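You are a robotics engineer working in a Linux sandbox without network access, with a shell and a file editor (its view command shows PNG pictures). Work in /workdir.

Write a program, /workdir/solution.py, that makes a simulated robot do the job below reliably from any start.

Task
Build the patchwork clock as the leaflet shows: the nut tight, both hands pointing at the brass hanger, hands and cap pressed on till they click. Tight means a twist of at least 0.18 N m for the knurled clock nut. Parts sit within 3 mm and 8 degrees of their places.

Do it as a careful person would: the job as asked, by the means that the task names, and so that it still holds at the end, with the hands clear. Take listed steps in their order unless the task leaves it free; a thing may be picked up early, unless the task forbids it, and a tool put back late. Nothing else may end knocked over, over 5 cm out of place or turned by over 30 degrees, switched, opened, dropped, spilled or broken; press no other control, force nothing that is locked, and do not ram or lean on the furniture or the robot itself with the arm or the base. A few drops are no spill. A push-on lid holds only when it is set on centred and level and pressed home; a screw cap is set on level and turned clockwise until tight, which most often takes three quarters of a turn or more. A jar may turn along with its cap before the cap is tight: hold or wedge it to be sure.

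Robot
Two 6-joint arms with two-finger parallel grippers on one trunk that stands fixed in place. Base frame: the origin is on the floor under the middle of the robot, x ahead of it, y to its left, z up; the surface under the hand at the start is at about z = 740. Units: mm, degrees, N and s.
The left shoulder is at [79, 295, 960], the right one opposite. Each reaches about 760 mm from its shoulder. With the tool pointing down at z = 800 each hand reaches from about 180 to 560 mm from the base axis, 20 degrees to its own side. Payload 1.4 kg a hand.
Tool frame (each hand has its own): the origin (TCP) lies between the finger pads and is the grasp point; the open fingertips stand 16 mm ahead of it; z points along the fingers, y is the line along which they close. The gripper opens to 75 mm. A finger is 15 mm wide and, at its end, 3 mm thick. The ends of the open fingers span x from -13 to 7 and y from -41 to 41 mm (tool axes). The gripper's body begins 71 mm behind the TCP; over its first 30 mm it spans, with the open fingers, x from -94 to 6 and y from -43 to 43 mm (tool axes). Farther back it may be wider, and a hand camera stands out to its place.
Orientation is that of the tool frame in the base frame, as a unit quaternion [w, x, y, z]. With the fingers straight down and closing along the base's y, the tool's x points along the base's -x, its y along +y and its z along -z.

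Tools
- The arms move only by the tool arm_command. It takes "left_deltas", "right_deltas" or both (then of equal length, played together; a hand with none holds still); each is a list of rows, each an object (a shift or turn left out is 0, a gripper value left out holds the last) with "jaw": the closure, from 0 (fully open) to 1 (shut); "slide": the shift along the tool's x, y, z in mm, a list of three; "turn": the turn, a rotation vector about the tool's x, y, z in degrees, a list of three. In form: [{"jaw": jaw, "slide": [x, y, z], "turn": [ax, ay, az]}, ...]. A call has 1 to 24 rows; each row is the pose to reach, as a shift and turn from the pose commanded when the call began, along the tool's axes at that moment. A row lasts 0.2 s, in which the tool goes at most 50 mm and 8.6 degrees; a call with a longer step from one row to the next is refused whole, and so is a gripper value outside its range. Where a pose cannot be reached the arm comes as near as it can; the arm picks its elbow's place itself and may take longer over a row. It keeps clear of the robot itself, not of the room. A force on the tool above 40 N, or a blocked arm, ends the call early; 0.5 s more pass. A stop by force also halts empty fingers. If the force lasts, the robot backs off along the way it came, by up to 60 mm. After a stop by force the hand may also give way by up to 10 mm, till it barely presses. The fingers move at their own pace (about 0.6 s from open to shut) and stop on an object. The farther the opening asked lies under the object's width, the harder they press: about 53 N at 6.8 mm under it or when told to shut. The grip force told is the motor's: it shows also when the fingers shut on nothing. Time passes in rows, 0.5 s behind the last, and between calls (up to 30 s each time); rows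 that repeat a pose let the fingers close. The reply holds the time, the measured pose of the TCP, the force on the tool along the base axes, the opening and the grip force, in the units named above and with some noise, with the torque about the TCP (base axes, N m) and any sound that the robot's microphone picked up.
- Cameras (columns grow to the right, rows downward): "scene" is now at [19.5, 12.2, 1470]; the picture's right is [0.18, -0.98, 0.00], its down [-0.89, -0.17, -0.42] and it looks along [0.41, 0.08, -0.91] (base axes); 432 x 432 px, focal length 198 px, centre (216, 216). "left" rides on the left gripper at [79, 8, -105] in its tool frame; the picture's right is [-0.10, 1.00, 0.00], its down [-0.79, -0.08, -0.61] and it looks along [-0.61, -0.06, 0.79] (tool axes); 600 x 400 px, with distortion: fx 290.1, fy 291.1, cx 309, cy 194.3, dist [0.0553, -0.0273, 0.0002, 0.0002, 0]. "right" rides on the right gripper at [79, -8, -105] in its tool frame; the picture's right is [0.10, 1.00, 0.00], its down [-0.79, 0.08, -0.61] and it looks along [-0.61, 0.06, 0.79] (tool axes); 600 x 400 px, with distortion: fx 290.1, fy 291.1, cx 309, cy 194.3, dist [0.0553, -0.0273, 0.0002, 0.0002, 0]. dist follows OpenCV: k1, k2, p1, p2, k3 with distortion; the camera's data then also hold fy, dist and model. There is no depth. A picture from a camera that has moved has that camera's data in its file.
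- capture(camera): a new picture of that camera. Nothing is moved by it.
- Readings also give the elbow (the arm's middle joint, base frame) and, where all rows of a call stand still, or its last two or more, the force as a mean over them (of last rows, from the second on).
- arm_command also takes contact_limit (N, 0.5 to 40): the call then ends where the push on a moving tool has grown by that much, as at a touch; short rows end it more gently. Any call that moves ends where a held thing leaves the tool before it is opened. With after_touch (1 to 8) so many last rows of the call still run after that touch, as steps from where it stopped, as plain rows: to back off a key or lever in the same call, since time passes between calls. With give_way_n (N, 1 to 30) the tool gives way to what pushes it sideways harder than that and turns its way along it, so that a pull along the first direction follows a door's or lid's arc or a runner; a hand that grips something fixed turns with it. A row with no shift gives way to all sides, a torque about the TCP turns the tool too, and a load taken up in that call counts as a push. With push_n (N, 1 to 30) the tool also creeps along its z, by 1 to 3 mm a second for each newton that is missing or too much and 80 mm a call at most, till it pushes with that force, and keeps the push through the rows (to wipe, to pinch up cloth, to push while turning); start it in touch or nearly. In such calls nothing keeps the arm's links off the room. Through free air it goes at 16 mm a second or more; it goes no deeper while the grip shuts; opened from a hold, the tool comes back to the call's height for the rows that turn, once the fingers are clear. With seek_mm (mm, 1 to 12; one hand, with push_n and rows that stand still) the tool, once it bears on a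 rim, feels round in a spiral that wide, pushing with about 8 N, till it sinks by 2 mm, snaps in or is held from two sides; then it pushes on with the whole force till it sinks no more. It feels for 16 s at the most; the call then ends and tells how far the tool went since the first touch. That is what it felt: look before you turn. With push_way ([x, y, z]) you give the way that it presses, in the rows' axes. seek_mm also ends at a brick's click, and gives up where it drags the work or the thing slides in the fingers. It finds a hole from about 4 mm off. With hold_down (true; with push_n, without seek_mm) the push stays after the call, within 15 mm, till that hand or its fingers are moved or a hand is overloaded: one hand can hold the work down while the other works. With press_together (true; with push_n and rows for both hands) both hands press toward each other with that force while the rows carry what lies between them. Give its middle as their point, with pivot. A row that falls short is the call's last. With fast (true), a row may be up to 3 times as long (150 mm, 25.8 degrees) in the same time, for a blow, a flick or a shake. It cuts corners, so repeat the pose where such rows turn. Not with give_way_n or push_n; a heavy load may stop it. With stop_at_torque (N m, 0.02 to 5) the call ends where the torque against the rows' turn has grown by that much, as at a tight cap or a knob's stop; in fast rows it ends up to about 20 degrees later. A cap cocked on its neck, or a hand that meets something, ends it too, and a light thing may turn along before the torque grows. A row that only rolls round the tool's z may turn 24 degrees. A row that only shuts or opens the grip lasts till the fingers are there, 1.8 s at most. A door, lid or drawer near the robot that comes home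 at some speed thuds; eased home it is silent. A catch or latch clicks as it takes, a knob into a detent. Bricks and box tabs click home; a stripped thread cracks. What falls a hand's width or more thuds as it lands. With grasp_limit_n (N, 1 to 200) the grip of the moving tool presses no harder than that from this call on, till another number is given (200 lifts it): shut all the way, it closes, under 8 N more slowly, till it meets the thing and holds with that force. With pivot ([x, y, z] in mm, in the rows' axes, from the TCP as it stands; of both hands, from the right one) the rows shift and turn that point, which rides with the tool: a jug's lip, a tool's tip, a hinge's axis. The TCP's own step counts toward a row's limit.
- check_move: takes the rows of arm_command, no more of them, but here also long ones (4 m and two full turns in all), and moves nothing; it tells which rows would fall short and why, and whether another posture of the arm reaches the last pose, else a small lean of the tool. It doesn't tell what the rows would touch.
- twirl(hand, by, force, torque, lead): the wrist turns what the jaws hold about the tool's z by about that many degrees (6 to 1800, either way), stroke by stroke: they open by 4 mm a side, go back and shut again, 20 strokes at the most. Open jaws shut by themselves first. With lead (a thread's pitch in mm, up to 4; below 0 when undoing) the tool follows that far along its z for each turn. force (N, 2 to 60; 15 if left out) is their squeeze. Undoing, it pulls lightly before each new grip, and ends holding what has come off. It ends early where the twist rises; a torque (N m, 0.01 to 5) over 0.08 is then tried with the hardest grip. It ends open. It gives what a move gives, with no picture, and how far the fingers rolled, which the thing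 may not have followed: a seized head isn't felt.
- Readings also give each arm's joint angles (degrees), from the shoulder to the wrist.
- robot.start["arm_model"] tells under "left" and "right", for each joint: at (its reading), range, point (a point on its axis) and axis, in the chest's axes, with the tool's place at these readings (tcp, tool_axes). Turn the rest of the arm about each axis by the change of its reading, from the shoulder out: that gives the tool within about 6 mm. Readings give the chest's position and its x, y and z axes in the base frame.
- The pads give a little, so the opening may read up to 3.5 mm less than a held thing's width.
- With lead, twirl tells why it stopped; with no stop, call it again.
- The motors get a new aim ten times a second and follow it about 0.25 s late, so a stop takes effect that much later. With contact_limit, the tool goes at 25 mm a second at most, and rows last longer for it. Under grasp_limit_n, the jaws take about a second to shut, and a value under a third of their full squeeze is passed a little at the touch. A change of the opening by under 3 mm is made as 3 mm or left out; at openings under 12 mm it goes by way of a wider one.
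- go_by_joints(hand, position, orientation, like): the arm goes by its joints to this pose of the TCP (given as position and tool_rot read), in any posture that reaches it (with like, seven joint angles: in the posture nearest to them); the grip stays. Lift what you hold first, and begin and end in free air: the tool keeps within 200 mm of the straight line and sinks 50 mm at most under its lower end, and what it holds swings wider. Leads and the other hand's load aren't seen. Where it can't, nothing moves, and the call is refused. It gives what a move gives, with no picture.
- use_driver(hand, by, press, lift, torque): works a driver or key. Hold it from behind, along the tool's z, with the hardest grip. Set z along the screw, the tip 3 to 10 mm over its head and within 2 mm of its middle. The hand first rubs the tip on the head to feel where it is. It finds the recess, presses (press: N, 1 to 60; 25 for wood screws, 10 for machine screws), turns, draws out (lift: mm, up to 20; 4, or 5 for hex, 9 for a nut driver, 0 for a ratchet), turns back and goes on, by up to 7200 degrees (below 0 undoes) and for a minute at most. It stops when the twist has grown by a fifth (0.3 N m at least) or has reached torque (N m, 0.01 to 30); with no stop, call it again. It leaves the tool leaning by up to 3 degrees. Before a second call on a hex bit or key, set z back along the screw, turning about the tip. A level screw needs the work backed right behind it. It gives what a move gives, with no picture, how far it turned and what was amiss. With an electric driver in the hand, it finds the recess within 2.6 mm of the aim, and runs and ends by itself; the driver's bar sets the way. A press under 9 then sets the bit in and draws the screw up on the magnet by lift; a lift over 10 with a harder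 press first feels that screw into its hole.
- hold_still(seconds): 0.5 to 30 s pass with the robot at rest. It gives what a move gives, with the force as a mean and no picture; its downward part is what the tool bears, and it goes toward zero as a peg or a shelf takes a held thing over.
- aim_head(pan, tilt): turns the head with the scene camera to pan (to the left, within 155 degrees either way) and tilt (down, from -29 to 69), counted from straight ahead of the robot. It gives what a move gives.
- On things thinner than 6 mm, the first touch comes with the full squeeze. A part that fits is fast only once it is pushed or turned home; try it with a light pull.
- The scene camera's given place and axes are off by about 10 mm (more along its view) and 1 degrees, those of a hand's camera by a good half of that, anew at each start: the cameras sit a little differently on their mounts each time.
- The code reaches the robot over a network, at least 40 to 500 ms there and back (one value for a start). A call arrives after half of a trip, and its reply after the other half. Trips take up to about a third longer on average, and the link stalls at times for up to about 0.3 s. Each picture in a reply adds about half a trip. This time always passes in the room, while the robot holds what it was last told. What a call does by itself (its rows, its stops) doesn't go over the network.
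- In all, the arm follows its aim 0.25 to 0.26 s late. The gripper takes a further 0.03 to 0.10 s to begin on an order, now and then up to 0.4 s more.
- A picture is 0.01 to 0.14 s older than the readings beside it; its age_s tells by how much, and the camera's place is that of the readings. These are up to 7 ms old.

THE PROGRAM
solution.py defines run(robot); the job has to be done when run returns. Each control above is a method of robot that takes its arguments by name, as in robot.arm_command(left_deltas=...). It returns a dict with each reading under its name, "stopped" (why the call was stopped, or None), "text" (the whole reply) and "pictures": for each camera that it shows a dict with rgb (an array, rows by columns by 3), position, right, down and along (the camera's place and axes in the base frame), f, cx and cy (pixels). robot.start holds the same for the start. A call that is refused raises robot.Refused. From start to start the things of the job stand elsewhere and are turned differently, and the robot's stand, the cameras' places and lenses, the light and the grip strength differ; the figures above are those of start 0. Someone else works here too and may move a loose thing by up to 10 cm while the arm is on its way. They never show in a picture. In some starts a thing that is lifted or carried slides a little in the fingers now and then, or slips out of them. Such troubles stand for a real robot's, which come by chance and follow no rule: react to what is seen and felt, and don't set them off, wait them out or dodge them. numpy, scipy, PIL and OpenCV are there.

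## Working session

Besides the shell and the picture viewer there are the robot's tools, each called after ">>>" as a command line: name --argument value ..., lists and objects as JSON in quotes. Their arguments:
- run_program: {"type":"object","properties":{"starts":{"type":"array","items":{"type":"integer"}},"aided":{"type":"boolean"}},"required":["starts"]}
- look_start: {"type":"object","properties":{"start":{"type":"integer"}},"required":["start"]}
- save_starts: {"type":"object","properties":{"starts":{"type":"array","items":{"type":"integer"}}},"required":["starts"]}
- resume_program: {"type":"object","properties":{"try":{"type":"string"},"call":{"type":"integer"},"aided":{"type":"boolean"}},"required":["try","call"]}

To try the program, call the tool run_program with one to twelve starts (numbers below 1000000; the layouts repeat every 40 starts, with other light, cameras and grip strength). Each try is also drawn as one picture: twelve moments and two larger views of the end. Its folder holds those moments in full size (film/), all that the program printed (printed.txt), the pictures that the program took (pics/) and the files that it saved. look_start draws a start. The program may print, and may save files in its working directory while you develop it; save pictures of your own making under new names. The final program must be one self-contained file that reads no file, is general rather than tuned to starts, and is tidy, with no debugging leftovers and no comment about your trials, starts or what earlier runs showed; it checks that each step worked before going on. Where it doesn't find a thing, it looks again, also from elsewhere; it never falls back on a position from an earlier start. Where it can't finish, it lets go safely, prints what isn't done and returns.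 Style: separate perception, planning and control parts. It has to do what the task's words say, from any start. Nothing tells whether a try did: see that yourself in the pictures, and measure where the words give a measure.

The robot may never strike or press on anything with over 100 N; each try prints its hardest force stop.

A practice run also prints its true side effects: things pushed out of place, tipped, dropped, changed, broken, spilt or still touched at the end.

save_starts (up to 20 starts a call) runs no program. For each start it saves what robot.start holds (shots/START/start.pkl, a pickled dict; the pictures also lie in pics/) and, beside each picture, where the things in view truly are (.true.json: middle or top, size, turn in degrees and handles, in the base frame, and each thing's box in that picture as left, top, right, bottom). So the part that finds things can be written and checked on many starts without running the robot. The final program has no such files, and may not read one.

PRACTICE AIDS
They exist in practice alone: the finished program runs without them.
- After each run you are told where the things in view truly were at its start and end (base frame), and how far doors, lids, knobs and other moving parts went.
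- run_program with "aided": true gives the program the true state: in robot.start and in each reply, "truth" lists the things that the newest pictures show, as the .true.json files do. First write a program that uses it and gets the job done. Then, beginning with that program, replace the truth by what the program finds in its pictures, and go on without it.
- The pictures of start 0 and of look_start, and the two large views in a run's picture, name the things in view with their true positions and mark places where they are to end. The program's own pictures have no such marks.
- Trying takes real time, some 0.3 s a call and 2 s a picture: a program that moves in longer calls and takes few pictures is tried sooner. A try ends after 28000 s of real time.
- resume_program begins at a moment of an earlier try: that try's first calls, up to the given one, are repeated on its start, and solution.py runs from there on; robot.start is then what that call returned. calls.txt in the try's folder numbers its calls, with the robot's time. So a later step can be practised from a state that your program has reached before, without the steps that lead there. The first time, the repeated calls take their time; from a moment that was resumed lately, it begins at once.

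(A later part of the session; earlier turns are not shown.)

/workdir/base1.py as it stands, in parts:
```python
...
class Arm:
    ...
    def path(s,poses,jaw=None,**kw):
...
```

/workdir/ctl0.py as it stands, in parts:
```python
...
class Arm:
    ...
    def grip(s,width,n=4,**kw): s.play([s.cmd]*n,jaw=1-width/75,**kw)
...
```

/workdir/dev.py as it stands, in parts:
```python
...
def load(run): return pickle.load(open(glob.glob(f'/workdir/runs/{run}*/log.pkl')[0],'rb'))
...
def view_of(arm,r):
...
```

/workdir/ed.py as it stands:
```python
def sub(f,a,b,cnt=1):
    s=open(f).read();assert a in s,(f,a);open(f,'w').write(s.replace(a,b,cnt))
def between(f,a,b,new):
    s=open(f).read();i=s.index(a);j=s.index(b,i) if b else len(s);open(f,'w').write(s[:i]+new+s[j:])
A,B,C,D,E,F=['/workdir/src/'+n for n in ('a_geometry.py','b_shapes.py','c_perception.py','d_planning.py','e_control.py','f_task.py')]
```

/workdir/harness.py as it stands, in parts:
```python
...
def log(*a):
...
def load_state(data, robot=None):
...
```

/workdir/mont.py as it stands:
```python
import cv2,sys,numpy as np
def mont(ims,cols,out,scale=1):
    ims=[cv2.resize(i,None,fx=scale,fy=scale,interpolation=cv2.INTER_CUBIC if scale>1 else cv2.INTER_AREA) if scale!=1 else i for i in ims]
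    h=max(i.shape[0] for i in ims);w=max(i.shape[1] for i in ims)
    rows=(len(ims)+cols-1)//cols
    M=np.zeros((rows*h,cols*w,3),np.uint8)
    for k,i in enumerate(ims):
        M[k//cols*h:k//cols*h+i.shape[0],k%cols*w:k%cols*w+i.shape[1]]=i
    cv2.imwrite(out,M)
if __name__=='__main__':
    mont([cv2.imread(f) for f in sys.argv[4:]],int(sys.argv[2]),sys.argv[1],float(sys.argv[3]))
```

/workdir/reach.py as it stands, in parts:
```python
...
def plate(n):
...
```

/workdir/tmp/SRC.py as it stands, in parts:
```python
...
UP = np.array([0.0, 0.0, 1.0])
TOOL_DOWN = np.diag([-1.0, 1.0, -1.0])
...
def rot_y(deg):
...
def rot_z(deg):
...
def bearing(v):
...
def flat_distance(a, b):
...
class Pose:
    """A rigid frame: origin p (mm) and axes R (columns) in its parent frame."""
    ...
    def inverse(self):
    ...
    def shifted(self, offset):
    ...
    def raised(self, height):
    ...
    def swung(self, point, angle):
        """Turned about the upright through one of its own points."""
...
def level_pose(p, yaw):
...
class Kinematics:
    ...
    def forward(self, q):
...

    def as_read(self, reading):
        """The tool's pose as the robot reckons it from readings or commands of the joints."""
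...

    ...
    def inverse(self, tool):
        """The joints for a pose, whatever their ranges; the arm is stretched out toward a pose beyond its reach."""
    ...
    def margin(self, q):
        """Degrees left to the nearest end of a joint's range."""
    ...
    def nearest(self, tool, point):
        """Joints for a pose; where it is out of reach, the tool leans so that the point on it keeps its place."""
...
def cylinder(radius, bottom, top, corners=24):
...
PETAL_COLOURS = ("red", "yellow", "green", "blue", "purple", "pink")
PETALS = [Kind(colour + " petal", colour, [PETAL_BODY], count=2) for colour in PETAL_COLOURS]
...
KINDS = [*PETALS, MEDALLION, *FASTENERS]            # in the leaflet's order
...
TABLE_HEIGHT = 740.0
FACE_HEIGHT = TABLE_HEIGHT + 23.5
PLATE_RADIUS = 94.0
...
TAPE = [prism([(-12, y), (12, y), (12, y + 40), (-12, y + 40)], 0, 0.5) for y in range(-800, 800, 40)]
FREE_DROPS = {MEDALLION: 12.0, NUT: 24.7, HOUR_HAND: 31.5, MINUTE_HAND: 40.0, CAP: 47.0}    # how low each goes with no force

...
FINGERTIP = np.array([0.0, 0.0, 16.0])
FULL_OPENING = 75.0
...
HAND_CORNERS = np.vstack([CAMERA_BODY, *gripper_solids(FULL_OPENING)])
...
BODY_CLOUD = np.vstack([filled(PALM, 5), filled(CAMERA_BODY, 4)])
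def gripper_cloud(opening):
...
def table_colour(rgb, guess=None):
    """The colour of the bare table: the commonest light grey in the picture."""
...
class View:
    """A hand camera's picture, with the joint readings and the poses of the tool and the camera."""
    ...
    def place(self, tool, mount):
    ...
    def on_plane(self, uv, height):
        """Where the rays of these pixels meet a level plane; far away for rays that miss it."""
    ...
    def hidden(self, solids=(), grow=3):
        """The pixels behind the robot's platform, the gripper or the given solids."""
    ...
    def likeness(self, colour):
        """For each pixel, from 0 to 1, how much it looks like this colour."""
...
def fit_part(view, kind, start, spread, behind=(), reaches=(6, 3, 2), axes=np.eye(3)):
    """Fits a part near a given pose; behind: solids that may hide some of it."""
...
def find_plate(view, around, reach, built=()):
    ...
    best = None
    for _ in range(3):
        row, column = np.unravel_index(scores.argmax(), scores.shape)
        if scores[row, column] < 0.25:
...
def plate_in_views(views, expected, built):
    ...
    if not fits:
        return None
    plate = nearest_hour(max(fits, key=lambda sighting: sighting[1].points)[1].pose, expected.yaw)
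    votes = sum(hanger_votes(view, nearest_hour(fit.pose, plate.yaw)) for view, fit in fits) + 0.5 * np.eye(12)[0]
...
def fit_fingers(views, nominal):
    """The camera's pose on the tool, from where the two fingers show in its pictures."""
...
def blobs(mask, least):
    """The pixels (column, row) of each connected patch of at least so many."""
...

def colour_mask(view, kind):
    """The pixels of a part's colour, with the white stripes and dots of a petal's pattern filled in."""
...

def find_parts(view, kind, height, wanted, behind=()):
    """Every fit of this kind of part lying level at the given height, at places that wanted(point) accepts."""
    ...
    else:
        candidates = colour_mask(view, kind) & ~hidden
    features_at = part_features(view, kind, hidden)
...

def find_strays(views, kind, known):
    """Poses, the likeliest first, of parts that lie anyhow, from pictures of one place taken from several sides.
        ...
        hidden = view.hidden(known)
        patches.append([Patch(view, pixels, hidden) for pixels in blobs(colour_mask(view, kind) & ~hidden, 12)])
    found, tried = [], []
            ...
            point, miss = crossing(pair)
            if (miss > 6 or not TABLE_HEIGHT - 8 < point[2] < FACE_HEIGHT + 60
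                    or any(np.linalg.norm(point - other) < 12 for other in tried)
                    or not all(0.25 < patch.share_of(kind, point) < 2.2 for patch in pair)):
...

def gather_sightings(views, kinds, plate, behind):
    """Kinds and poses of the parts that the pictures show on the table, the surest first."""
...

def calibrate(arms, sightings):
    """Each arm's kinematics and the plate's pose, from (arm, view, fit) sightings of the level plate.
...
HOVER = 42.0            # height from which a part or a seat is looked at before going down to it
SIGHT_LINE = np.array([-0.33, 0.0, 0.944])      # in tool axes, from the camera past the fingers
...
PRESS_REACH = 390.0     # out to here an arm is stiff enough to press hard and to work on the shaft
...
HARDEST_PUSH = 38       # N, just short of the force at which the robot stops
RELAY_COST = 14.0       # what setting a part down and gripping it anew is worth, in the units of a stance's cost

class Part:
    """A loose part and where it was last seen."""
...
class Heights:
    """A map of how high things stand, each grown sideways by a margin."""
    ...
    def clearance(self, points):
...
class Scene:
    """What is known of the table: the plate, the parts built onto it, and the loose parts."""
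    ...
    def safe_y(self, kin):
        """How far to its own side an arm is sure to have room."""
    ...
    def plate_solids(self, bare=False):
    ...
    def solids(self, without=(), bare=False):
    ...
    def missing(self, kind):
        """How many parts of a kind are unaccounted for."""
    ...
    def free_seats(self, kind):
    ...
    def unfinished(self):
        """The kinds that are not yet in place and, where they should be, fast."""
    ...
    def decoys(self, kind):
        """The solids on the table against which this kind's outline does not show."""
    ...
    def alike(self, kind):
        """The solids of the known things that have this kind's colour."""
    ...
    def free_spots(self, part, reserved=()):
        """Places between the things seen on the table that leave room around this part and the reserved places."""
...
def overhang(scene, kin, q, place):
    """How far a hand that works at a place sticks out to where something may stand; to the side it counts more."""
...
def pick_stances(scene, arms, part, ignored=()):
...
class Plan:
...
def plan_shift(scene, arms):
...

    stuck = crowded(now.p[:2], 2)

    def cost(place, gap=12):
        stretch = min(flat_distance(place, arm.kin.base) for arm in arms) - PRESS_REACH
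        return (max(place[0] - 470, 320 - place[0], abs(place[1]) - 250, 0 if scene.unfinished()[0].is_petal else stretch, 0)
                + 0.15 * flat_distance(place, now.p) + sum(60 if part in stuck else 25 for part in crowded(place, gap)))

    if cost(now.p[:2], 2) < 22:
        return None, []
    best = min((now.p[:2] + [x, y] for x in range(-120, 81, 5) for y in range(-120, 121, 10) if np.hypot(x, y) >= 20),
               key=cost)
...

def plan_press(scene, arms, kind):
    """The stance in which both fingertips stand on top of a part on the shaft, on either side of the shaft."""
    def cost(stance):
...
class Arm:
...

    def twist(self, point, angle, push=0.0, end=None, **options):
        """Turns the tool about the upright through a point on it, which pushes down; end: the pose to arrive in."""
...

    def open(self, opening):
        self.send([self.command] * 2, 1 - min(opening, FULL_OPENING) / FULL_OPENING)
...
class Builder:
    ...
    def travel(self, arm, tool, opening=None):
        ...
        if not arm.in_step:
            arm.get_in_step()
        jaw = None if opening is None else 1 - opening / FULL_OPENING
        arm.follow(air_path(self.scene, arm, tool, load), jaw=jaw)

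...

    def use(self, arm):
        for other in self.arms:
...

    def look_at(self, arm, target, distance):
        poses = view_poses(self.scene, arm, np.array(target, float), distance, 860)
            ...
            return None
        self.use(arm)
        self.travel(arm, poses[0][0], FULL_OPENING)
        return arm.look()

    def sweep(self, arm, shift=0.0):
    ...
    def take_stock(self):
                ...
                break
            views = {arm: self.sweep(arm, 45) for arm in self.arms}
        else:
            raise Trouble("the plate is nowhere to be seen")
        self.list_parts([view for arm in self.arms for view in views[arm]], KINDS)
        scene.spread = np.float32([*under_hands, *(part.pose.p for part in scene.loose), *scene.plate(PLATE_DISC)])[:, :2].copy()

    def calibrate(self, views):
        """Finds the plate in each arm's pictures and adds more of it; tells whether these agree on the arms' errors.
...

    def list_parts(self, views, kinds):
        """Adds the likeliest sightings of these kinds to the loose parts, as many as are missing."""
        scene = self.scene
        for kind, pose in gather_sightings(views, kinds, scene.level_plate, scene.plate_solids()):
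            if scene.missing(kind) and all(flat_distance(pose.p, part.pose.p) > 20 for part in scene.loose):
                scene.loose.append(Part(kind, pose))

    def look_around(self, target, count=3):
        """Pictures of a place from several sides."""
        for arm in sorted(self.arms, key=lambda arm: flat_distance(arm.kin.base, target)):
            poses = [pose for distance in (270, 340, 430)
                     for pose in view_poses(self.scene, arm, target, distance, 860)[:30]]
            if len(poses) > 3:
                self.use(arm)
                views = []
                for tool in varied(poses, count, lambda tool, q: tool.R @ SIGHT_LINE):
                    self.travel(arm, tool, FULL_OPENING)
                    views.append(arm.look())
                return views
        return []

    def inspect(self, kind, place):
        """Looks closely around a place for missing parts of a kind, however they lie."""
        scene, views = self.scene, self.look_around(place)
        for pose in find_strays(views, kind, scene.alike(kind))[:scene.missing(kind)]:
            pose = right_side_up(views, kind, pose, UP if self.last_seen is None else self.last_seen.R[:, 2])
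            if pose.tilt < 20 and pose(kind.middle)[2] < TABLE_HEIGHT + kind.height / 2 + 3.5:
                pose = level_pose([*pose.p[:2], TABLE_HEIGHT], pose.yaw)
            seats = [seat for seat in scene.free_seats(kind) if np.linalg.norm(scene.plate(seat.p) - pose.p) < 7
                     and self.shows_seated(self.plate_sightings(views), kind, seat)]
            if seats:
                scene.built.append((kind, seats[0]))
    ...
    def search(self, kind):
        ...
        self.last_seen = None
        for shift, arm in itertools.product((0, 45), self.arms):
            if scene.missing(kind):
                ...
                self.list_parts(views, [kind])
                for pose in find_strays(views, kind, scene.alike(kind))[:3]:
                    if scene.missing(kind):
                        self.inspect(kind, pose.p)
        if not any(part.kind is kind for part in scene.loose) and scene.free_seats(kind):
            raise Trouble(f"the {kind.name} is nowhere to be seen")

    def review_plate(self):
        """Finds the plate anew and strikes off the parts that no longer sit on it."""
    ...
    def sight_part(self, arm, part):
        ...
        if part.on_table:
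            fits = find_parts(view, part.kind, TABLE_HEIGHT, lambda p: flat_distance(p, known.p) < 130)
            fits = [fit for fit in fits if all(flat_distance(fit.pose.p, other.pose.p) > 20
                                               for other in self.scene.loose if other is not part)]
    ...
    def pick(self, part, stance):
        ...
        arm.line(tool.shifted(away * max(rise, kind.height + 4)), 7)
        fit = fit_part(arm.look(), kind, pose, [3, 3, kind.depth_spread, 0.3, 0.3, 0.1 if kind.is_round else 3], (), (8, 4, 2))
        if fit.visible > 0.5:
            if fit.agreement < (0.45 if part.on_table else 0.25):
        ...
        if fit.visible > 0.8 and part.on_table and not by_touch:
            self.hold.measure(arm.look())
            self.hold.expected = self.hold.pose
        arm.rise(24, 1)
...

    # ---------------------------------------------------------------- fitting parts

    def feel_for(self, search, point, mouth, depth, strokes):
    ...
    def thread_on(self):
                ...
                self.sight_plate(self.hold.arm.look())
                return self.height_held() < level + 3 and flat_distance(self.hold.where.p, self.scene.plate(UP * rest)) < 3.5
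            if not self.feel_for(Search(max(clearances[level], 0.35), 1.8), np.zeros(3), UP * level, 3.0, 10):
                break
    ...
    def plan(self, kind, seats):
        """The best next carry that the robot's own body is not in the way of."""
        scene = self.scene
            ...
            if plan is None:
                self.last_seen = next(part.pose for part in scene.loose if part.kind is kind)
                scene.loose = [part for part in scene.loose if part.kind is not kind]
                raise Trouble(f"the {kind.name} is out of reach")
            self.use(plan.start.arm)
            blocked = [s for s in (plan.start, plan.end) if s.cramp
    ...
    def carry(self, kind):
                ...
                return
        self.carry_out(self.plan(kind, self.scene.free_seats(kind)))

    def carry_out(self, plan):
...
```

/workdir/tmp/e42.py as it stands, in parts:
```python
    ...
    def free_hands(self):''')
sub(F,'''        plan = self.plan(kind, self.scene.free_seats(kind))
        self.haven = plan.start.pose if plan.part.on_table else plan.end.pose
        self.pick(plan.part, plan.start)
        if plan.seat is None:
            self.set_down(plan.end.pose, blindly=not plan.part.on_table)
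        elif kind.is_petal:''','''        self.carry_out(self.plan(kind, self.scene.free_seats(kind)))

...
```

```bash
cd /workdir && cat > tmp/e2.py <<'EOF'
from ed import *
# ---- perception
between(C,'def colour_mask(view, kind):','def find_parts(','''def colour_mask(view, kind, hidden):
    """The open pixels of a part's colour, with the white stripes and dots of a petal's pattern filled in."""
    mask = ((view.likeness(kind.colour) > 0.5) & ~hidden).astype(np.uint8)
    width = int(np.clip(7 * view.fx / (view.camera.p[2] - TABLE_HEIGHT), 5, 17)) | 1 if kind.is_petal else 1
    return (cv2.morphologyEx(mask, cv2.MORPH_CLOSE, np.ones((width, width))) > 0) & ~hidden


def find_tape(views):
    """The pose, with y along it and x away from the robot, of a long yellow strip on the table; None if none shows."""
    strips = []
    for view in views:
        for pixels in blobs(colour_mask(view, PETALS[PETAL_COLOURS.index("yellow")], view.hidden()), 100):
            spots = view.on_plane(pixels, TABLE_HEIGHT)[:, :2]
            spots = spots[np.linalg.norm(spots - view.camera.p[:2], axis=1) < 300]
            if len(spots) > 100:
                width, length = np.sqrt(12 * abs(np.linalg.eigvalsh(np.cov(spots.T))))
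                strips += [spots] if width < 24 and length > 100 else []
    if not strips:
        return None
    *along, x, y = cv2.fitLine(np.vstack(strips).astype(np.float32), cv2.DIST_HUBER, 0, 0.01, 0.01).ravel()
    return level_pose([x, y, TABLE_HEIGHT], bearing(along) % 180 - 90)


''')
sub(C,'candidates = colour_mask(view, kind) & ~hidden','candidates = colour_mask(view, kind, hidden)')
sub(C,'blobs(colour_mask(view, kind) & ~hidden, 12)','blobs(colour_mask(view, kind, hidden), 12)')
sub(C,'def find_strays(views, kind, known):','def find_strays(views, kind, known, plate):')
sub(C,'''            if (miss > 6 or not TABLE_HEIGHT - 8 < point[2] < FACE_HEIGHT + 60
''','''            on_plate = flat_distance(point, plate.p) < PLATE_RADIUS + kind.radius
            if (miss > 6 or not -8 < point[2] - TABLE_HEIGHT < (85 if on_plate else kind.height + 14)
''')
between(C,'def gather_sightings(','def calibrate(arms','''class Sighting:
    """The fits of one kind of part at one place on the table, from several pictures."""

    def __init__(self, kind):
        self.kind, self.weights, self.poses, self.slants = kind, [], [], []

    def add(self, view, fit):
        sight = fit.pose.p - view.camera.p
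        self.weights.append((fit.agreement * fit.visible) ** 2 * 300 / np.linalg.norm(sight))
        self.slants.append(sight[:2] / -sight[2])
        self.poses.append(Pose(view.camera.p + sight * (TABLE_HEIGHT - view.camera.p[2]) / sight[2], fit.pose.R))

    @property
    def pose(self):
        best = self.poses[np.argmax(self.weights)]
        return level_pose(best.p, best.yaw)

    @property
    def is_sure(self):
        """Whether it showed well from different sides, and lies at the table's height by its parallax."""
        slants = self.slants - np.mean(self.slants, axis=0)
        parallax, drift = np.square(slants).sum(), (slants * [pose.p[:2] for pose in self.poses]).sum()
        return sum(self.weights) > 0.5 and parallax > 0.01 and abs(drift) < 10 * parallax


def gather_sightings(views, kinds, plate, behind):
    """The parts that the pictures show on the table, the surest first; behind(kind): solids that may hide them."""
    sightings = []
    for view, kind in itertools.product(views, kinds):
        def wanted(point):
            return (np.linalg.norm(point - view.camera.p) < 620 and point[0] < 850 and abs(point[1]) < 720
                    and flat_distance(point, plate.p) > PLATE_RADIUS - 10)

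        for fit in find_parts(view, kind, TABLE_HEIGHT, wanted, behind(kind)):
            same = [seen for seen in sightings if seen.kind is kind and flat_distance(seen.pose.p, fit.pose.p) < 18]
            if not same:
                same = [Sighting(kind)]
                sightings += same
            same[0].add(view, fit)
    return sorted(sightings, key=lambda seen: (not seen.is_sure, -sum(seen.weights)))


''')
# ---- planning
sub(D,'''RELAY_COST =''','''PARKED = [0, -20, 15, 65, 0, 0]                 # joints of the left arm, out of the way above its own half
LOOKOUTS = [[-15, 21, -9, 74, 1, 50], [-52, 36, -10, 62, 44, 74], [-40, 13, 14, 68, 45, 72], [-19, 28, 2, 70, 39, 50],
            [-5, -5, 19, 73, 10, 11], [-6, 6, 32, 66, 13, -4], [-4, 12, 8, 55, 30, -65], [-4, 4, 5, 73, 25, -64],
            [-20, 23, 1, 66, -32, -93], [-4, 9, 11, 46, 11, -10]]       # and from which it sees all of that half
RELAY_COST =''')
sub(A,'''    def as_read(self, reading):''','''    def mirroring(self, q):
        """The tool's pose when this arm stands as the left one would with these joints, or as its mirror image."""
        return self.forward(np.array(q) * [-self.sign, 1, 1, 1, -self.sign, -self.sign])

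    def as_read(self, reading):''')
sub(D,'''    def cost(place, gap=12):
        stretch = min(flat_distance(place, arm.kin.base) for arm in arms) - PRESS_REACH
        return (max(place[0] - 470, 320 - place[0], abs(place[1]) - 250, 0 if scene.unfinished()[0].is_petal else stretch, 0)
                + 0.15 * flat_distance(place, now.p) + sum(60 if part in stuck else 25 for part in crowded(place, gap)))
''','''    def cost(place, gap=12):
        stretch = min(flat_distance(place, arm.kin.base) for arm in arms) - PRESS_REACH
        remoteness = max(place[0] - 470, 320 - place[0], abs(place[1]) - 250, stretch * (not scene.unfinished()[0].is_petal), 0)
        crowding = sum(60 + 3 * max(PLATE_RADIUS - flat_distance(place, part.pose.p), 0) if part in stuck else 25
                       for part in crowded(place, gap))
        return remoteness + crowding + 0.15 * flat_distance(place, now.p)
''')
sub(D,'for y in range(-120, 121, 10) if','for y in range(-160, 161, 10) if')
sub(D,'''def plan_press(scene, arms, kind):''','''def plan_pull(scene, arms, part):
    """An arm, a tool pose with the shut fingertips on a part that is too far out to grip, and the shift to draw it in.

    With the hand rolled onto its side, it can lean out farther than it does to grip.
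    """
    kind, options = part.kind, []
    top = part.pose(np.vstack(kind.solids[:1]))
    cloud, heights = gripper_cloud(0), Heights(scene.solids([part]), 4)
    for arm, lean, roll, swing in itertools.product(arms, (45, 50, 55, 60), range(-110, 111, 10), range(-40, 41, 20)):
        out = rot_z(bearing(part.pose.p - arm.kin.base) + swing)
        R, shift = out @ rot_y(-lean) @ rot_z(roll) @ TOOL_DOWN, -70 * out[:, 0]
        hook = ((top - part.pose.p) @ out[:, 0]).max() + 3
        for beyond in (hook, 0):
            tool = Pose(part.pose.p + beyond * out[:, 0] + UP * kind.height - R @ FINGERTIP, R)
            q = arm.kin.inverse(tool)
            if (min(arm.kin.margin(q), arm.kin.margin(arm.kin.inverse(tool.raised(25)))) < 4
                    or flat_distance(part.pose.p, arm.kin.base) < 560
                    or flat_distance(part.pose.p + shift, scene.plate.p) < PLATE_RADIUS + kind.radius + 5):
                continue
            sunk = max(-min(heights.clearance(tool.shifted(share * shift)(cloud)) for share in (0, 0.5, 1)) + 5, 0)
            options.append((overhang(scene, arm.kin, q, part.pose.p) + 0.3 * tool(HAND_CORNERS)[:, 0].max() + 5 * sunk
                            + 0.5 * lean + 0.1 * abs(swing) + 25 * (beyond == 0), sunk, arm, tool, shift))
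    return min((option for option in options if option[1] < 10), key=lambda option: option[0], default=[None] * 5)[2:]


def plan_press(scene, arms, kind):''')
# ---- task
between(F,'''        jaw = None if opening is None''','''    def use(self, arm):''','''        path = air_path(self.scene, arm, tool, load)
        arm.follow(path, jaw=None if opening is None else 1 - opening / FULL_OPENING)
        if np.linalg.norm(arm.tool.p - arm.kin.forward(path[-1]).p) > 15:
            arm.relax()
            raise Trouble(f"something is in the way of the {arm.side} arm")

    def park(self, arm):
        home = arm.kin.mirroring(PARKED)
        if np.linalg.norm(arm.tool.p - home.p) > 25:
            self.travel(arm, home, FULL_OPENING)

''')
between(F,'''    def look_at(self, arm, target''','''        for _ in range(3):
            if self.calibrate(views):''','''    def look_from(self, arm, tools):
        """Pictures from those of the poses that the arm gets to."""
        views = []
        for tool in tools:
            try:
                self.use(arm)
                self.travel(arm, tool, FULL_OPENING)
                views.append(arm.look())
            except Trouble as trouble:
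                print(f"{trouble}; doing without that picture")
        return views

    def sweep(self, arm, shift=0.0):
        """Pictures of this arm's half of the table, from its lookouts or from a little inboard and below them."""
        return self.look_from(arm, [arm.kin.mirroring(q).shifted([0, arm.kin.sign * shift, -shift]) for q in LOOKOUTS])

    def take_stock(self):
        """Looks over the table, calibrates both arms on the plate and lists the parts."""
        scene, views = self.scene, {}
        self.withdraw()
        for arm in self.arms:
            views[arm] = self.sweep(arm)
            if not views[arm]:
                raise Trouble(f"the {arm.side} arm can't look over the table")
            arm.white = np.median([table_colour(view.raw) for view in views[arm]], axis=0)
            arm.mount = fit_fingers(sorted(views[arm], key=lambda view: view.tool.R[2, 2])[:4], arm.mount)
            views[arm] = [View(v.picture, v.reading, v.tool, arm.mount, v.opening, arm.white) for v in views[arm]]
''')
sub(F,'''            views = {arm: self.sweep(arm, 45) for arm in self.arms}''','''            views = {arm: self.sweep(arm, 35) for arm in self.arms}''')
between(F,'''        self.list_parts([view for arm in self.arms for view in views[arm]], KINDS)''','''    def calibrate(self, views):''','''        views = [view for arm in self.arms for view in views[arm]]
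        scene.tape, scene.spread = find_tape(views), scene.plate(circle_at(PLATE_RADIUS))
        self.list_parts(views, KINDS)

''')
sub(F,'scene.plate(circle_at(PLATE_RADIUS))','scene.plate(cylinder(PLATE_RADIUS, 0, 0, 12))')
sub(F,'''            self.use(arm)
            self.travel(arm, tool)
            views[arm].append(arm.look())
        for arm, view in''','''            views[arm] += self.look_from(arm, [tool])
        for arm, view in''')
between(F,'''    def list_parts(self, views, kinds):''','''    def inspect(self, kind, place):''','''    def list_parts(self, views, kinds):
        """Adds the surest sightings of these kinds to the loose parts; doubtful ones get a closer look first."""
        scene, doubts = self.scene, dict.fromkeys(kinds, 0)

        def behind(kind):
            return scene.plate_solids() + scene.decoys(kind)

        def is_new(seen):
            return scene.missing(seen.kind) and all(flat_distance(seen.pose.p, part.pose.p) > 20 for part in scene.loose)

        for sighting in filter(is_new, gather_sightings(views, kinds, scene.level_plate, behind)):
            kind, candidates = sighting.kind, [sighting]
            if not sighting.is_sure and doubts[kind] < 3:
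                doubts[kind] += 1
                closer = self.look_around(sighting.pose.p)
                candidates = gather_sightings(views + closer, [kind], scene.level_plate, behind)
            for seen in filter(is_new, candidates):
                if seen.is_sure:
                    scene.loose.append(Part(kind, seen.pose))
                    scene.spread = np.vstack([scene.spread, seen.pose.p])

    def look_around(self, target, count=3):
        """Pictures of a place from several sides."""
        for arm in sorted(self.arms, key=lambda arm: flat_distance(arm.kin.base, target)):
            poses = [pose for distance in (270, 340, 430)
                     for pose in view_poses(self.scene, arm, target, distance, 860)[:30]]
            if len(poses) > 3:
                return self.look_from(arm, varied(poses, count, lambda tool, q: tool.R @ SIGHT_LINE))
        return []

''')
sub(F,'find_strays(views, kind, scene.alike(kind))[:scene.missing(kind)]','find_strays(views, kind, scene.alike(kind), scene.plate)[:scene.missing(kind)]')
sub(F,'find_strays(views, kind, scene.alike(kind))[:3]','find_strays(views, kind, scene.alike(kind), scene.plate)[:3]')
sub(F,'itertools.product((0, 45), self.arms)','itertools.product((0, 35), self.arms)')
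sub(F,'''        if not any(part.kind is kind for part in scene.loose) and scene.free_seats(kind):
            raise Trouble(f"the {kind.name} is nowhere to be seen")
''','''        if not any(part.kind is kind for part in scene.loose) and scene.free_seats(kind):
            scene.loose.append(Part(kind, level_pose([*scene.plate.p[:2], TABLE_HEIGHT], 0)))
            raise Moved(f"the {kind.name} is nowhere to be seen, unless it lies under the plate")
''')
sub(F,'''lambda p: flat_distance(p, known.p) < 130)
''','''lambda p: flat_distance(p, known.p) < 130,
                              self.scene.decoys(part.kind))
''')
sub(F,'''        fit = fit_part(arm.look(), kind, pose, [3, 3, kind.depth_spread, 0.3, 0.3, 0.1 if kind.is_round else 3], (), (8, 4, 2))
''','''        spread = [3, 3, kind.depth_spread, 0.3, 0.3, 0.1 if kind.is_round else 3]
        fit = fit_part(arm.look(), kind, pose, spread, self.scene.decoys(kind), (8, 4, 2))
''')
sub(F,'''            self.hold.measure(arm.look())
            self.hold.expected''','''            self.hold.measure(arm.look(), self.scene.decoys(kind))
            self.hold.expected''')
sub(F,'''    # ---------------------------------------------------------------- fitting parts
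''','''    def pull_in(self, part):
        """Draws a part that lies too far out to be gripped toward an arm, with the shut fingertips."""
        scene, planned = self.scene, part.pose
        arm, tool, shift = plan_pull(scene, self.arms, part) if part.on_table else [None] * 3
        if arm is None:
            self.last_seen = part.pose
            scene.loose.remove(part)
            raise Trouble(f"the {part.kind.name} is out of reach")
        self.use(arm)
        self.travel(arm, tool.raised(25).shifted(0.5 * shift), 0)
        tool = tool.shifted(self.sight_part(arm, part).p - planned.p)
        arm.line(tool.raised(12))
        arm.sink(FINGERTIP, tool(FINGERTIP)[2] - 8)
        scene.loose.remove(part)
        self.last_seen = part.pose.shifted(shift)
        arm.line(tool.shifted(shift - 8 * UP), 4, free=False)
        arm.rise(HOVER)

    # ---------------------------------------------------------------- fitting parts
''')
sub(F,'''        """The best next carry that the robot's own body is not in the way of."""''','''        """The best next carry that the robot's own body is not in the way of; None if there is none."""''')
between(F,'''                self.last_seen = next(part.pose for part in scene.loose if part.kind is kind)''','''            self.use(plan.start.arm)''','''                return None
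''')
sub(F,'''        self.carry_out(self.plan(kind, self.scene.free_seats(kind)))
''','''        plan = self.plan(kind, self.scene.free_seats(kind))
        if plan:
            self.carry_out(plan)
        else:
            self.pull_in(next(part for part in self.scene.loose if part.kind is kind))
''')
EOF
PYTHONPATH=. python tmp/e2.py && python lint.py | grep -v "unused local"; cat > tmisses.py <<'EOF'
import glob,re,numpy as np
rows=[]
for f in glob.glob('runs/03[78]*/log.txt'):
    for l in open(f):
        m=re.search(r'\[(\d+) .*travel miss (\w+) \[(.*)\]',l)
        if m: v=np.array(m[3].split(),float);rows.append((round(np.linalg.norm(v[:3]),1),f[5:-8],int(m[1]),m[2],v.tolist()))
rows.sort(reverse=True);print(len(rows))
for r in [r for r in rows if 'start14' not in r[1]][:16]: print(r)
EOF
python tmisses.py
```

```text
unused: []
unknown attrs: []
long 125 FREE_DROPS = {MEDALLION: 12.0, NUT: 24.7, HOUR_HAND: 31.5, MINUTE_HAND
long 128 remoteness = max(place[0] - 470, 320 - place[0], abs(place[1]) - 250, 
long 125 return self.height_held() < level + 3 and flat_distance(self.hold.wher
3773
(np.float64(108.2), '038_start18', 282, 'left', [-20.74, 10.17, -105.73, 2.14, 2.19, -5.91])
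(np.float64(66.4), '038_start19', 41, 'right', [-65.57, 2.01, 10.46, 0.29, 14.77, -1.51])
(np.float64(57.0), '038_start19', 37, 'right', [55.82, -5.97, 9.94, -2.56, -15.08, 0.63])
(np.float64(53.3), '038_start19', 2, 'right', [38.32, -22.17, 29.62, -7.87, -10.97, 1.09])
(np.float64(52.2), '038_start19', 7, 'right', [37.8, -22.79, 27.8, -7.92, -10.57, 1.17])
(np.float64(51.8), '038_start19', 19, 'right', [37.82, -22.94, 26.9, -7.82, -10.39, 1.1])
(np.float64(51.8), '038_start19', 11, 'right', [37.82, -22.71, 27.22, -7.81, -10.48, 1.11])
(np.float64(51.6), '038_start19', 15, 'right', [37.9, -22.81, 26.58, -7.79, -10.3, 1.12])
(np.float64(51.4), '038_start19', 23, 'right', [37.81, -22.73, 26.42, -7.77, -10.28, 1.12])
(np.float64(51.2), '038_start19', 31, 'right', [37.41, -23.21, 26.22, -7.77, -10.19, 1.11])
(np.float64(51.2), '038_start19', 27, 'right', [37.39, -23.19, 26.27, -7.88, -10.19, 1.15])
(np.float64(39.1), '037_start9', 1073, 'right', [8.94, -37.87, -3.93, -0.73, 1.22, -6.06])
(np.float64(38.0), '037_start9', 1075, 'right', [6.78, -37.29, -2.86, -0.67, 1.04, -5.19])
(np.float64(35.9), '037_start9', 1065, 'right', [13.96, -33.08, -1.21, -0.07, 0.66, -5.59])
(np.float64(30.0), '038_start19', 111, 'right', [2.24, 29.92, 0.09, 7.8, -0.32, -0.91])
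(np.float64(29.2), '038_start19', 39, 'right', [-28.57, -5.43, 2.79, -1.18, 7.08, -0.62])
```

```bash
cd /workdir && sed -i "s/if 'start14' not in r\[1\]\]\[:16\]/if 'start14' not in r[1] and 'start19' not in r[1]][:22]/" tmisses.py && python tmisses.py; W=330 ./lg 038_start18 "PLAN|TROUBLE|TEXT|travel miss|in step|SEARCH|INSPECT|SWEEP" 268 290; W=300 ./lg 037_start9 "PLAN|TROUBLE|TEXT|travel miss|in step|SEARCH|INSPECT|SWEEP" 1055 1080
```

```text
3773
(np.float64(108.2), '038_start18', 282, 'left', [-20.74, 10.17, -105.73, 2.14, 2.19, -5.91])
(np.float64(39.1), '037_start9', 1073, 'right', [8.94, -37.87, -3.93, -0.73, 1.22, -6.06])
(np.float64(38.0), '037_start9', 1075, 'right', [6.78, -37.29, -2.86, -0.67, 1.04, -5.19])
(np.float64(35.9), '037_start9', 1065, 'right', [13.96, -33.08, -1.21, -0.07, 0.66, -5.59])
(np.float64(28.3), '037_start9', 1095, 'right', [-6.71, -27.45, 1.2, -0.67, 0.35, -5.76])
(np.float64(11.7), '038_start0', 284, 'right', [-3.7, -2.51, -10.76, -0.74, 0.93, 0.11])
(np.float64(10.2), '037_start7', 272, 'left', [-4.5, 5.18, -7.56, 0.8, 0.76, 0.17])
(np.float64(9.6), '038_start0', 238, 'right', [-3.2, -1.52, -8.93, -0.71, 0.92, 0.15])
(np.float64(8.8), '038_start4', 588, 'left', [-4.33, 1.46, -7.51, 0.11, 0.64, -0.11])
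(np.float64(8.7), '038_start5', 281, 'left', [-1.49, 2.29, -8.23, 0.84, 0.66, -0.26])
(np.float64(8.4), '037_start9', 916, 'left', [7.88, -0.26, 2.93, 0.32, -1.65, -0.3])
(np.float64(8.3), '038_start15', 391, 'right', [-4.56, -4.04, -5.63, -0.42, 1.28, -0.26])
(np.float64(8.2), '037_start9', 353, 'left', [8.09, 1.15, 0.65, 0.43, -1.57, -0.3])
(np.float64(8.1), '037_start10', 993, 'right', [-4.26, -3.26, -6.12, -0.7, 0.48, 0.11])
(np.float64(7.9), '038_start15', 1398, 'left', [-3.07, 2.75, -6.72, 0.7, 0.82, -0.11])
(np.float64(7.7), '037_start4', 568, 'left', [7.19, 0.3, 2.71, 0.48, -1.69, 0.06])
(np.float64(7.2), '038_start4', 673, 'left', [-6.53, 2.39, -1.88, 0.35, 0.61, -0.11])
(np.float64(7.2), '037_start4', 930, 'left', [5.92, 3.32, -2.46, 0.65, -0.37, -0.03])
(np.float64(7.1), '038_start4', 708, 'left', [-5.56, 2.6, -3.55, 0.31, 1.05, -0.14])
(np.float64(7.1), '038_start13', 110, 'left', [6.82, 1.12, 1.78, 0.49, -1.14, 0.02])
(np.float64(7.0), '037_start7', 460, 'right', [6.88, -0.81, 0.63, -0.42, -1.42, 0.09])
(np.float64(7.0), '037_start11', 962, 'left', [1.04, -5.87, 3.72, -0.72, -0.68, -0.22])
[271 574s] PLAN (yellow petal, left, lean, -25, exact, False, cramp 21, from, [166.94, 44.76, 740. ], to, [310., 40., 740.], RELAY, q, [-48., 39., 29., 37., -22., -55.], [-57., 64., -21., 70., 11., 27.] 0.4s
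[273 581s] travel miss right [ 0.54 0.35 1.52 -0.14 -0.18 0.19]
[274 581s] TEXT check_move None left hand would fall short: row 3, 4 (row 3: the arm would meet the robots body; short by 9.0 mm and 0.0 degrees; no clear posture reaches the last pose from here; it does with the tool turned by [-12.0, 9.0, 4.0] degrees about the base axes
[274 581s] PLAN (yellow petal, left, lean, -15, exact, False, cramp 25, from, [166.94, 44.76, 740. ], to, [330., 20., 740.], RELAY, q, [-52., 32., 35., 31., -14., -61.], [-58., 55., -9., 55., 10., 47.] 0.4s
[275 581s] TEXT check_move None left hand would fall short: row 3, 4 (row 3: the arm would meet the robots body; short by 13.0 mm and 0.0 degrees; no clear posture reaches the last pose from here; it does with the tool turned by [-3.0, 15.0, -1.0] degrees about the base axes
[275 581s] PLAN (yellow petal, left, lean, -25, exact, False, cramp 25, from, [166.94, 44.76, 740. ], to, [330., 20., 740.], RELAY, q, [-55., 45., 18., 48., -17., -37.], [-63., 52., 1., 48., 22., 65.] 0.3s
[276 581s] TEXT check_move None left hand would fall short: row 1, 3, 4 (row 1: joint 4 at its end (1 is at the shoulder; short by 35.0 mm and 3.0 degrees; no clear posture reaches the last pose from here; it does with the tool turned by [-14.0, 25.0, 8.0] degrees about the base axes
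[277 583s] in step left
[279 591s] travel miss left [ 0.26 0.07 -1.03 -0.09 -0.19 -0.15]
[280 591s] TROUBLE in sight_part the yellow petal is no longer there
[280 591s] SEARCH
[280 591s] INSPECT
[281 592s] TEXT arm_command None left hand out of reach, approached as far as the arm can: row 2 (row 2: the arm would meet the robots body; short by 15.0 mm and 4.0 degrees
[282 593s] in step left
[282 593s] travel miss left [ -20.74 10.17 -105.73 2.14 2.19 -5.91]
[284 594s] TEXT arm_command None left hand out of reach, approached as far as the arm can: row 2 (row 2: the arm would meet the robots body; short by 3.0 mm and 1.0 degrees
[285 595s] in step left
[286 600s] travel miss left [-0.29 1.83 0.09 0.27 0.15 0.11]
[289 607s] travel miss left [ 0.04 -0.47 -0.81 -0.1 0.02 0.08]
[290 607s] INSPECT
[1065 2240s] TEXT arm_command None right hand out of reach, approached as far as the arm can: row 9 (row 9: the arm would meet the robots body; short by 16.0 mm and 2.0 degrees
[1065 2240s] in step right
[1065 2240s] travel miss right [ 13.96 -33.08 -1.21 -0.07 0.66 -5.59]
[1072 2253s] PLAN (cap, right, lean, 5, exact, True, cramp 0, from, [ 314.85, -176.11, 740. ], to, [348.85, 38.18, 809.5 ], seat, q, [28., 27., 38., 21., 1., -6.], [ 50., 49., -20., 57., 0., 7.] 0.5s
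[1073 2258s] travel miss right [ 8.94 -37.87 -3.93 -0.73 1.22 -6.06]
[1074 2258s] TROUBLE in sight_part the cap has moved
[1074 2258s] PLAN (cap, right, lean, 5, exact, True, cramp 0, from, [ 327.7 , -206.63, 740. ], to, [348.85, 38.18, 809.5 ], seat, q, [20., 27., 38., 21., 0., 1.], [ 50., 49., -20., 57., 0., 7.] 0.4s
[1075 2260s] travel miss right [ 6.78 -37.29 -2.86 -0.67 1.04 -5.19]
```

```bash
cd /workdir && cat > tmp/e3.py <<'EOF'
from ed import *
between(D,'def plan_pull(scene, arms, part):','def plan_press(','''def plan_pull(scene, arms, part):
    """An arm, its pose with the shut fingertips on a part that is too far out to grip, and the shift to draw that in.

    Rolled onto its side, the hand can lean out farther than it does to grip. The tips hook over the far edge if they can.
    """
    kind, place, options = part.kind, part.pose.p, []
    cloud, heights = gripper_cloud(0), Heights(scene.solids([part]), 4)
    arms = [arm for arm in arms if part.on_table and flat_distance(place, arm.kin.base) > 560]
    for arm, lean, roll, swing in itertools.product(arms, (45, 50, 55, 60), range(-110, 111, 10), range(-40, 41, 20)):
        out = rot_z(bearing(place - arm.kin.base) + swing)
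        R, shift = out @ rot_y(-lean) @ rot_z(roll) @ TOOL_DOWN, -70 * out[:, 0]
        if flat_distance(place + shift, scene.plate.p) < PLATE_RADIUS + kind.radius + 5:
            continue
        for beyond in ((kind.solids[0] @ part.pose.R.T @ out[:, 0]).max() + 5, 3):
            tool = Pose(place + beyond * out[:, 0] + UP * kind.height - R @ FINGERTIP, R)
            q = arm.kin.inverse(tool)
            if min(arm.kin.margin(q), arm.kin.margin(arm.kin.inverse(tool.raised(16)))) > 4:
                clearance = min(heights.clearance(tool.shifted(share * shift)(cloud)) for share in (0, 0.5, 1))
                cost = (overhang(scene, arm.kin, q, place) + 0.5 * lean + 0.1 * abs(swing) + 25 * (beyond == 3)
                        + 0.1 * tool(BODY_CLOUD)[:, 0].max() - 0.5 * min(tool(BODY_CLOUD)[:, 2].min(), TABLE_HEIGHT + 35))
                options += [(cost, (arm, tool, shift))] if clearance > 4 else []
    return min(options, key=lambda option: option[0])[1] if options else None


''')
between(F,'    def pull_in(self, part):','    # ---------------------------------------------------------------- fitting parts','''    def pull_in(self, part):
        """Draws a part that lies too far out to be gripped toward an arm. It has to be found anew after that."""
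        pull, planned = plan_pull(self.scene, self.arms, part), part.pose
        if pull is None:
            self.last_seen = part.pose
            self.scene.loose.remove(part)
            raise Trouble(f"the {part.kind.name} is out of reach")
        arm, tool, shift = pull
        self.use(arm)
        self.travel(arm, tool.shifted(0.5 * shift + 35 * UP), 0)
        tool = tool.shifted(self.sight_part(arm, part).p - planned.p)
        self.scene.loose.remove(part)
        self.last_seen = part.pose.shifted(shift)
        arm.line(tool.raised(16))
        arm.sink(FINGERTIP, tool(FINGERTIP)[2] - 2)
        arm.wipe(FINGERTIP, shift, 4.0)
        arm.rise(HOVER)

''')
sub(F,'''> 15:
            arm.relax()
''','''> 17:
            arm.get_in_step()
''')
between(E,'    def twist(self, point','    def open(self','''    def push_along(self, path, point, push, **options):
        """Follows joint waypoints while a point on the tool pushes down with so many N."""
        commands = [command + self.wind_up(point, -push * UP, q=q)
                    for command, q in zip(self.lead(path), [self.q] + path)]
        self.send(commands + commands[-1:] * 2, **options)

    def wipe(self, point, shift, push):
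        """Presses a point of the tool down and draws it along a straight line."""
        self.press(point, -push * UP)
        self.push_along([self.kin.nearest(self.tool.shifted(shift * share), point) for share in np.linspace(0, 1, 19)[1:]],
                        point, push)

    def twist(self, point, angle, push=0.0, end=None, **options):
        """Turns the tool about the upright through a point on it, which pushes down; end: the pose to arrive in."""
        end = end or self.tool.swung(point, angle)
        self.push_along([self.kin.nearest(end.swung(point, -left), point)
                         for left in np.linspace(angle, 0, int(abs(angle) / 7) + 2)[1:]], point, push, **options)

''')
sub(D,'''        remoteness = max(place[0] - 470, 320 - place[0], abs(place[1]) - 250, stretch * (not scene.unfinished()[0].is_petal), 0)
''','''        remoteness = max(place[0] - 470, 320 - place[0], abs(place[1]) - 250, 0 if petals_left else stretch, 0)
''')
sub(D,'''    stuck = crowded(now.p[:2], 2)
''','''    stuck, petals_left = crowded(now.p[:2], 2), scene.unfinished()[0].is_petal
''')
sub(B,'''    # how low each goes with no force''','''   # how low each goes by itself''')
sub(F,'''                return self.height_held() < level + 3 and flat_distance(self.hold.where.p, self.scene.plate(UP * rest)) < 3.5
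''','''                aside = flat_distance(self.hold.where.p, self.scene.plate(UP * rest))
                return self.height_held() < level + 3 and aside < 3.5
''')
EOF
PYTHONPATH=. python tmp/e3.py && python lint.py | grep -v "unused local"; cat > tstock.py <<'EOF'
from dev import *
from multiprocessing import Pool
import time
def one(f):
    st,caps,(pp,py),parts,T=pickle.load(open(f,'rb'));b=load_state(st);sc=b.scene=Scene();sc.plate=level_pose(pp,py)
    views=[view_of(b.arms[list(r['pictures'])[0]=='right'],r) for n,r in caps[-29:]]
    t=time.process_time();sc.tape=find_tape(views);sc.spread=sc.plate(cylinder(PLATE_RADIUS,0,0,12));t=time.process_time()-t
    asked=[];b.look_around=lambda p,*a:(asked.append(p[:2].round().tolist()),[])[1]
    b.list_parts(views,KINDS)
    wrong=[(p.kind.name,p.pose.p[:2].round().tolist()) for p in sc.loose if not any(k==p.kind.name and flat_distance(q,p.pose.p)<6 for k,q in parts)]
    lost=[(k,q[:2].round().tolist()) for k,q in parts if not any(k==p.kind.name and flat_distance(q,p.pose.p)<6 for p in sc.loose)]
    pulls=[]
    for p in sc.loose:
        if not pick_stances(sc,b.arms,p):
            r=plan_pull(sc,b.arms,p);pulls.append((p.kind.name,p.pose.p[:2].round().tolist(),r and (r[0].side,r[0].kin.inverse(r[1]).round().tolist(),r[2].round().tolist())))
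    return f[10:-4],'tape',sc.tape and (sc.tape.p[:2].round().tolist(),round(sc.tape.yaw,1),round(t,1)),len(sc.loose),'asked',asked,'new',wrong,'lost',lost,'spots',len(sc.free_spots(Part(PETALS[0],Pose()))),'safe',[round(sc.safe_y(a.kin)) for a in b.arms],pulls
if __name__=='__main__':
    for r in Pool(2).imap(one,sorted(glob.glob('tmp/stock_*.pkl'))): print(*r)
EOF
time python tstock.py
```

```text
unused: []
unknown attrs: []
037_start1 tape ([171.0, -92.0], 0.0, 0.3) 15 asked [[431.0, -508.0], [293.0, -511.0], [690.0, -152.0]] new [] lost [('pink petal', [431.0, -509.0]), ('minute hand', [293.0, -511.0])] spots 95 safe [486, 458] []
037_start10 tape ([171.0, -3.0], 0.2, 0.4) 13 asked [[302.0, 388.0], [360.0, -485.0], [623.0, 389.0], [353.0, -408.0]] new [] lost [('purple petal', [302.0, 388.0]), ('purple petal', [360.0, -485.0]), ('red petal', [624.0, 389.0]), ('minute hand', [353.0, -408.0])] spots 33 safe [395, 475] []
037_start11 tape ([171.0, 70.0], -0.0, 0.3) 16 asked [[463.0, 511.0]] new [] lost [('green petal', [463.0, 511.0])] spots 51 safe [538, 451] []
037_start12 tape ([272.0, 106.0], -0.1, 0.4) 14 asked [[397.0, 547.0], [595.0, 536.0], [430.0, -340.0], [790.0, 226.0], [232.0, -407.0], [369.0, -226.0]] new [] lost [('red petal', [397.0, 548.0]), ('nut', [595.0, 536.0]), ('minute hand', [430.0, -340.0])] spots 111 safe [616, 424] []
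037_start15 tape ([322.0, 139.0], -0.1, 0.4) 17 asked [] new [] lost [] spots 113 safe [575, 407] [('yellow petal', [698.0, -26.0], ('right', [28.0, 85.0, -55.0, 11.0, -3.0, -86.0], [-64.0, -28.0, -0.0])), ('cap', [752.0, -128.0], ('right', [14.0, 84.0, -57.0, 21.0, -14.0, 105.0], [-70.0, 7.0, -0.0]))]
037_start2 tape ([170.0, 40.0], -0.1, 0.3) 16 asked [[339.0, -404.0]] new [] lost [('red petal', [340.0, -404.0])] spots 30 safe [481, 401] []
037_start3 tape ([221.0, 154.0], -0.2, 0.3) 16 asked [[494.0, 557.0]] new [] lost [('nut', [494.0, 557.0])] spots 126 safe [581, 401] []
037_start4 tape ([171.0, 43.0], -0.2, 0.3) 15 asked [[366.0, 437.0], [361.0, 535.0]] new [] lost [('yellow petal', [366.0, 437.0]), ('medallion', [361.0, 535.0])] spots 127 safe [536, 396] []
037_start5 tape ([271.0, 25.0], -0.1, 0.4) 16 asked [[611.0, -421.0], [827.0, 202.0], [842.0, 257.0]] new [] lost [('cap', [611.0, -421.0])] spots 96 safe [498, 522] []
037_start7 tape ([170.0, 67.0], -0.1, 0.4) 16 asked [[437.0, 479.0]] new [] lost [('green petal', [437.0, 479.0])] spots 81 safe [609, 505] []
037_start8 tape ([221.0, 86.0], -0.1, 0.5) 16 asked [[299.0, -359.0]] new [] lost [('minute hand', [299.0, -359.0])] spots 81 safe [549, 395] []
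037_start9 tape ([221.0, -63.0], -0.0, 0.5) 14 asked [[568.0, -487.0], [489.0, -426.0], [344.0, -557.0], [782.0, 90.0], [358.0, -86.0]] new [] lost [('cap', [568.0, -487.0]), ('pink petal', [490.0, -427.0]), ('minute hand', [344.0, -557.0])] spots 90 safe [436, 453] []
038_start0 tape ([271.0, 89.0], -0.0, 0.6) 16 asked [[413.0, 595.0], [515.0, -517.0]] new [] lost [('green petal', [414.0, 596.0])] spots 98 safe [546, 432] []
038_start13 tape ([172.0, 74.0], 0.1, 0.3) 14 asked [[398.0, 585.0], [370.0, 503.0], [241.0, 536.0]] new [] lost [('red petal', [398.0, 586.0]), ('purple petal', [370.0, 503.0]), ('yellow petal', [241.0, 537.0])] spots 48 safe [500, 395] []
038_start14 tape ([272.0, 94.0], -0.3, 0.4) 16 asked [[404.0, 557.0]] new [] lost [('medallion', [404.0, 557.0])] spots 96 safe [582, 453] []
038_start15 tape ([321.0, 71.0], -0.1, 0.4) 17 asked [] new [] lost [] spots 49 safe [576, 407] [('cap', [752.0, -130.0], ('right', [14.0, 84.0, -57.0, 21.0, -14.0, 105.0], [-70.0, 8.0, -0.0]))]
038_start16 tape ([171.0, 110.0], 0.1, 0.4) 16 asked [[335.0, 506.0]] new [] lost [('blue petal', [335.0, 507.0])] spots 49 safe [581, 395] []
038_start17 tape ([271.0, 96.0], -0.3, 0.3) 17 asked [] new [] lost [] spots 62 safe [571, 395] []
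038_start18 tape ([173.0, -113.0], 0.1, 0.3) 16 asked [[556.0, -106.0]] new [] lost [('yellow petal', [167.0, 45.0])] spots 121 safe [395, 534] []
038_start19 tape ([272.0, 42.0], 0.2, 0.3) 17 asked [] new [] lost [] spots 168 safe [632, 395] []
038_start2 tape ([171.0, 41.0], -0.1, 0.4) 17 asked [] new [('yellow petal', [514.0, -330.0])] lost [('yellow petal', [506.0, -330.0])] spots 30 safe [480, 476] []
038_start4 tape ([171.0, 46.0], -0.2, 0.4) 15 asked [[366.0, 438.0], [361.0, 536.0], [612.0, 177.0]] new [] lost [('yellow petal', [366.0, 438.0]), ('medallion', [361.0, 536.0])] spots 130 safe [535, 396] []
038_start5 tape ([271.0, 25.0], -0.1, 0.5) 17 asked [] new [] lost [] spots 97 safe [498, 522] []
038_start6 tape ([271.0, 30.0], -0.1, 0.4) 16 asked [[419.0, 467.0]] new [] lost [('nut', [419.0, 467.0])] spots 81 safe [520, 403] []
real	3m56.892s
user	7m27.822s
sys	0m1.092s
```

```bash
cd /workdir && cat > tmp/t.py <<'EOF'
from dev import *
for n in (18,17,2):
  f=f'tmp/stock_038_start{n}.pkl'
  st,caps,(pp,py),parts,T=pickle.load(open(f,'rb'))
  print(n,[(k,q.round()) for k,q in parts if 'yellow' in k],pp)
  seen={}
  for j in glob.glob(f'shots/{n}/pics/*.true.json'):
      for t in json.load(open(j)):
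          if 'yellow' in t['name']: seen[t['name']]=(t['centre'],t['yaw'])
  print(seen)
EOF
PYTHONPATH=. python tmp/t.py; W=200 ./lg 038_start18 "part yellow"; ls shots/18/pics
```

```text
[153 338s] part yellow petal [558.91 -80.76 740. ] -67
[153 338s] part yellow petal [166.94 44.76 740. ] -104
000_left.json
000_left.png
000_left.true.json
000_right.json
000_right.png
000_right.true.json
000_scene.json
000_scene.png
000_scene.true.jsonTraceback (most recent call last):
  File "/workdir/tmp/t.py", line 1, in <module>
    from dev import *
  File "/workdir/dev.py", line 3, in <module>
    exec(compile(_src,'SRC','exec'))
    ~~~~^^^^^^^^^^^^^^^^^^^^^^^^^^^^
  File "SRC", line 3, in <module>
    exec(compile(_src,'SRC','exec'))
    ^^^^^^^^^^
ModuleNotFoundError: No module named 'cv2'
```

```bash
cd /workdir && PYTHONPATH=.:$PYTHONPATH python tmp/t.py
```

```text
18 [('yellow petal', array([559., -81., 740.])), ('yellow petal', array([167.,  45., 740.]))] [ 396.16 -132.45  763.5 ]Traceback (most recent call last):
  File "/workdir/tmp/t.py", line 9, in <module>
    if 'yellow' in t['name']: seen[t['name']]=(t['centre'],t['yaw'])
                   ~^^^^^^^^
TypeError: string indices must be integers, not 'str'
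```

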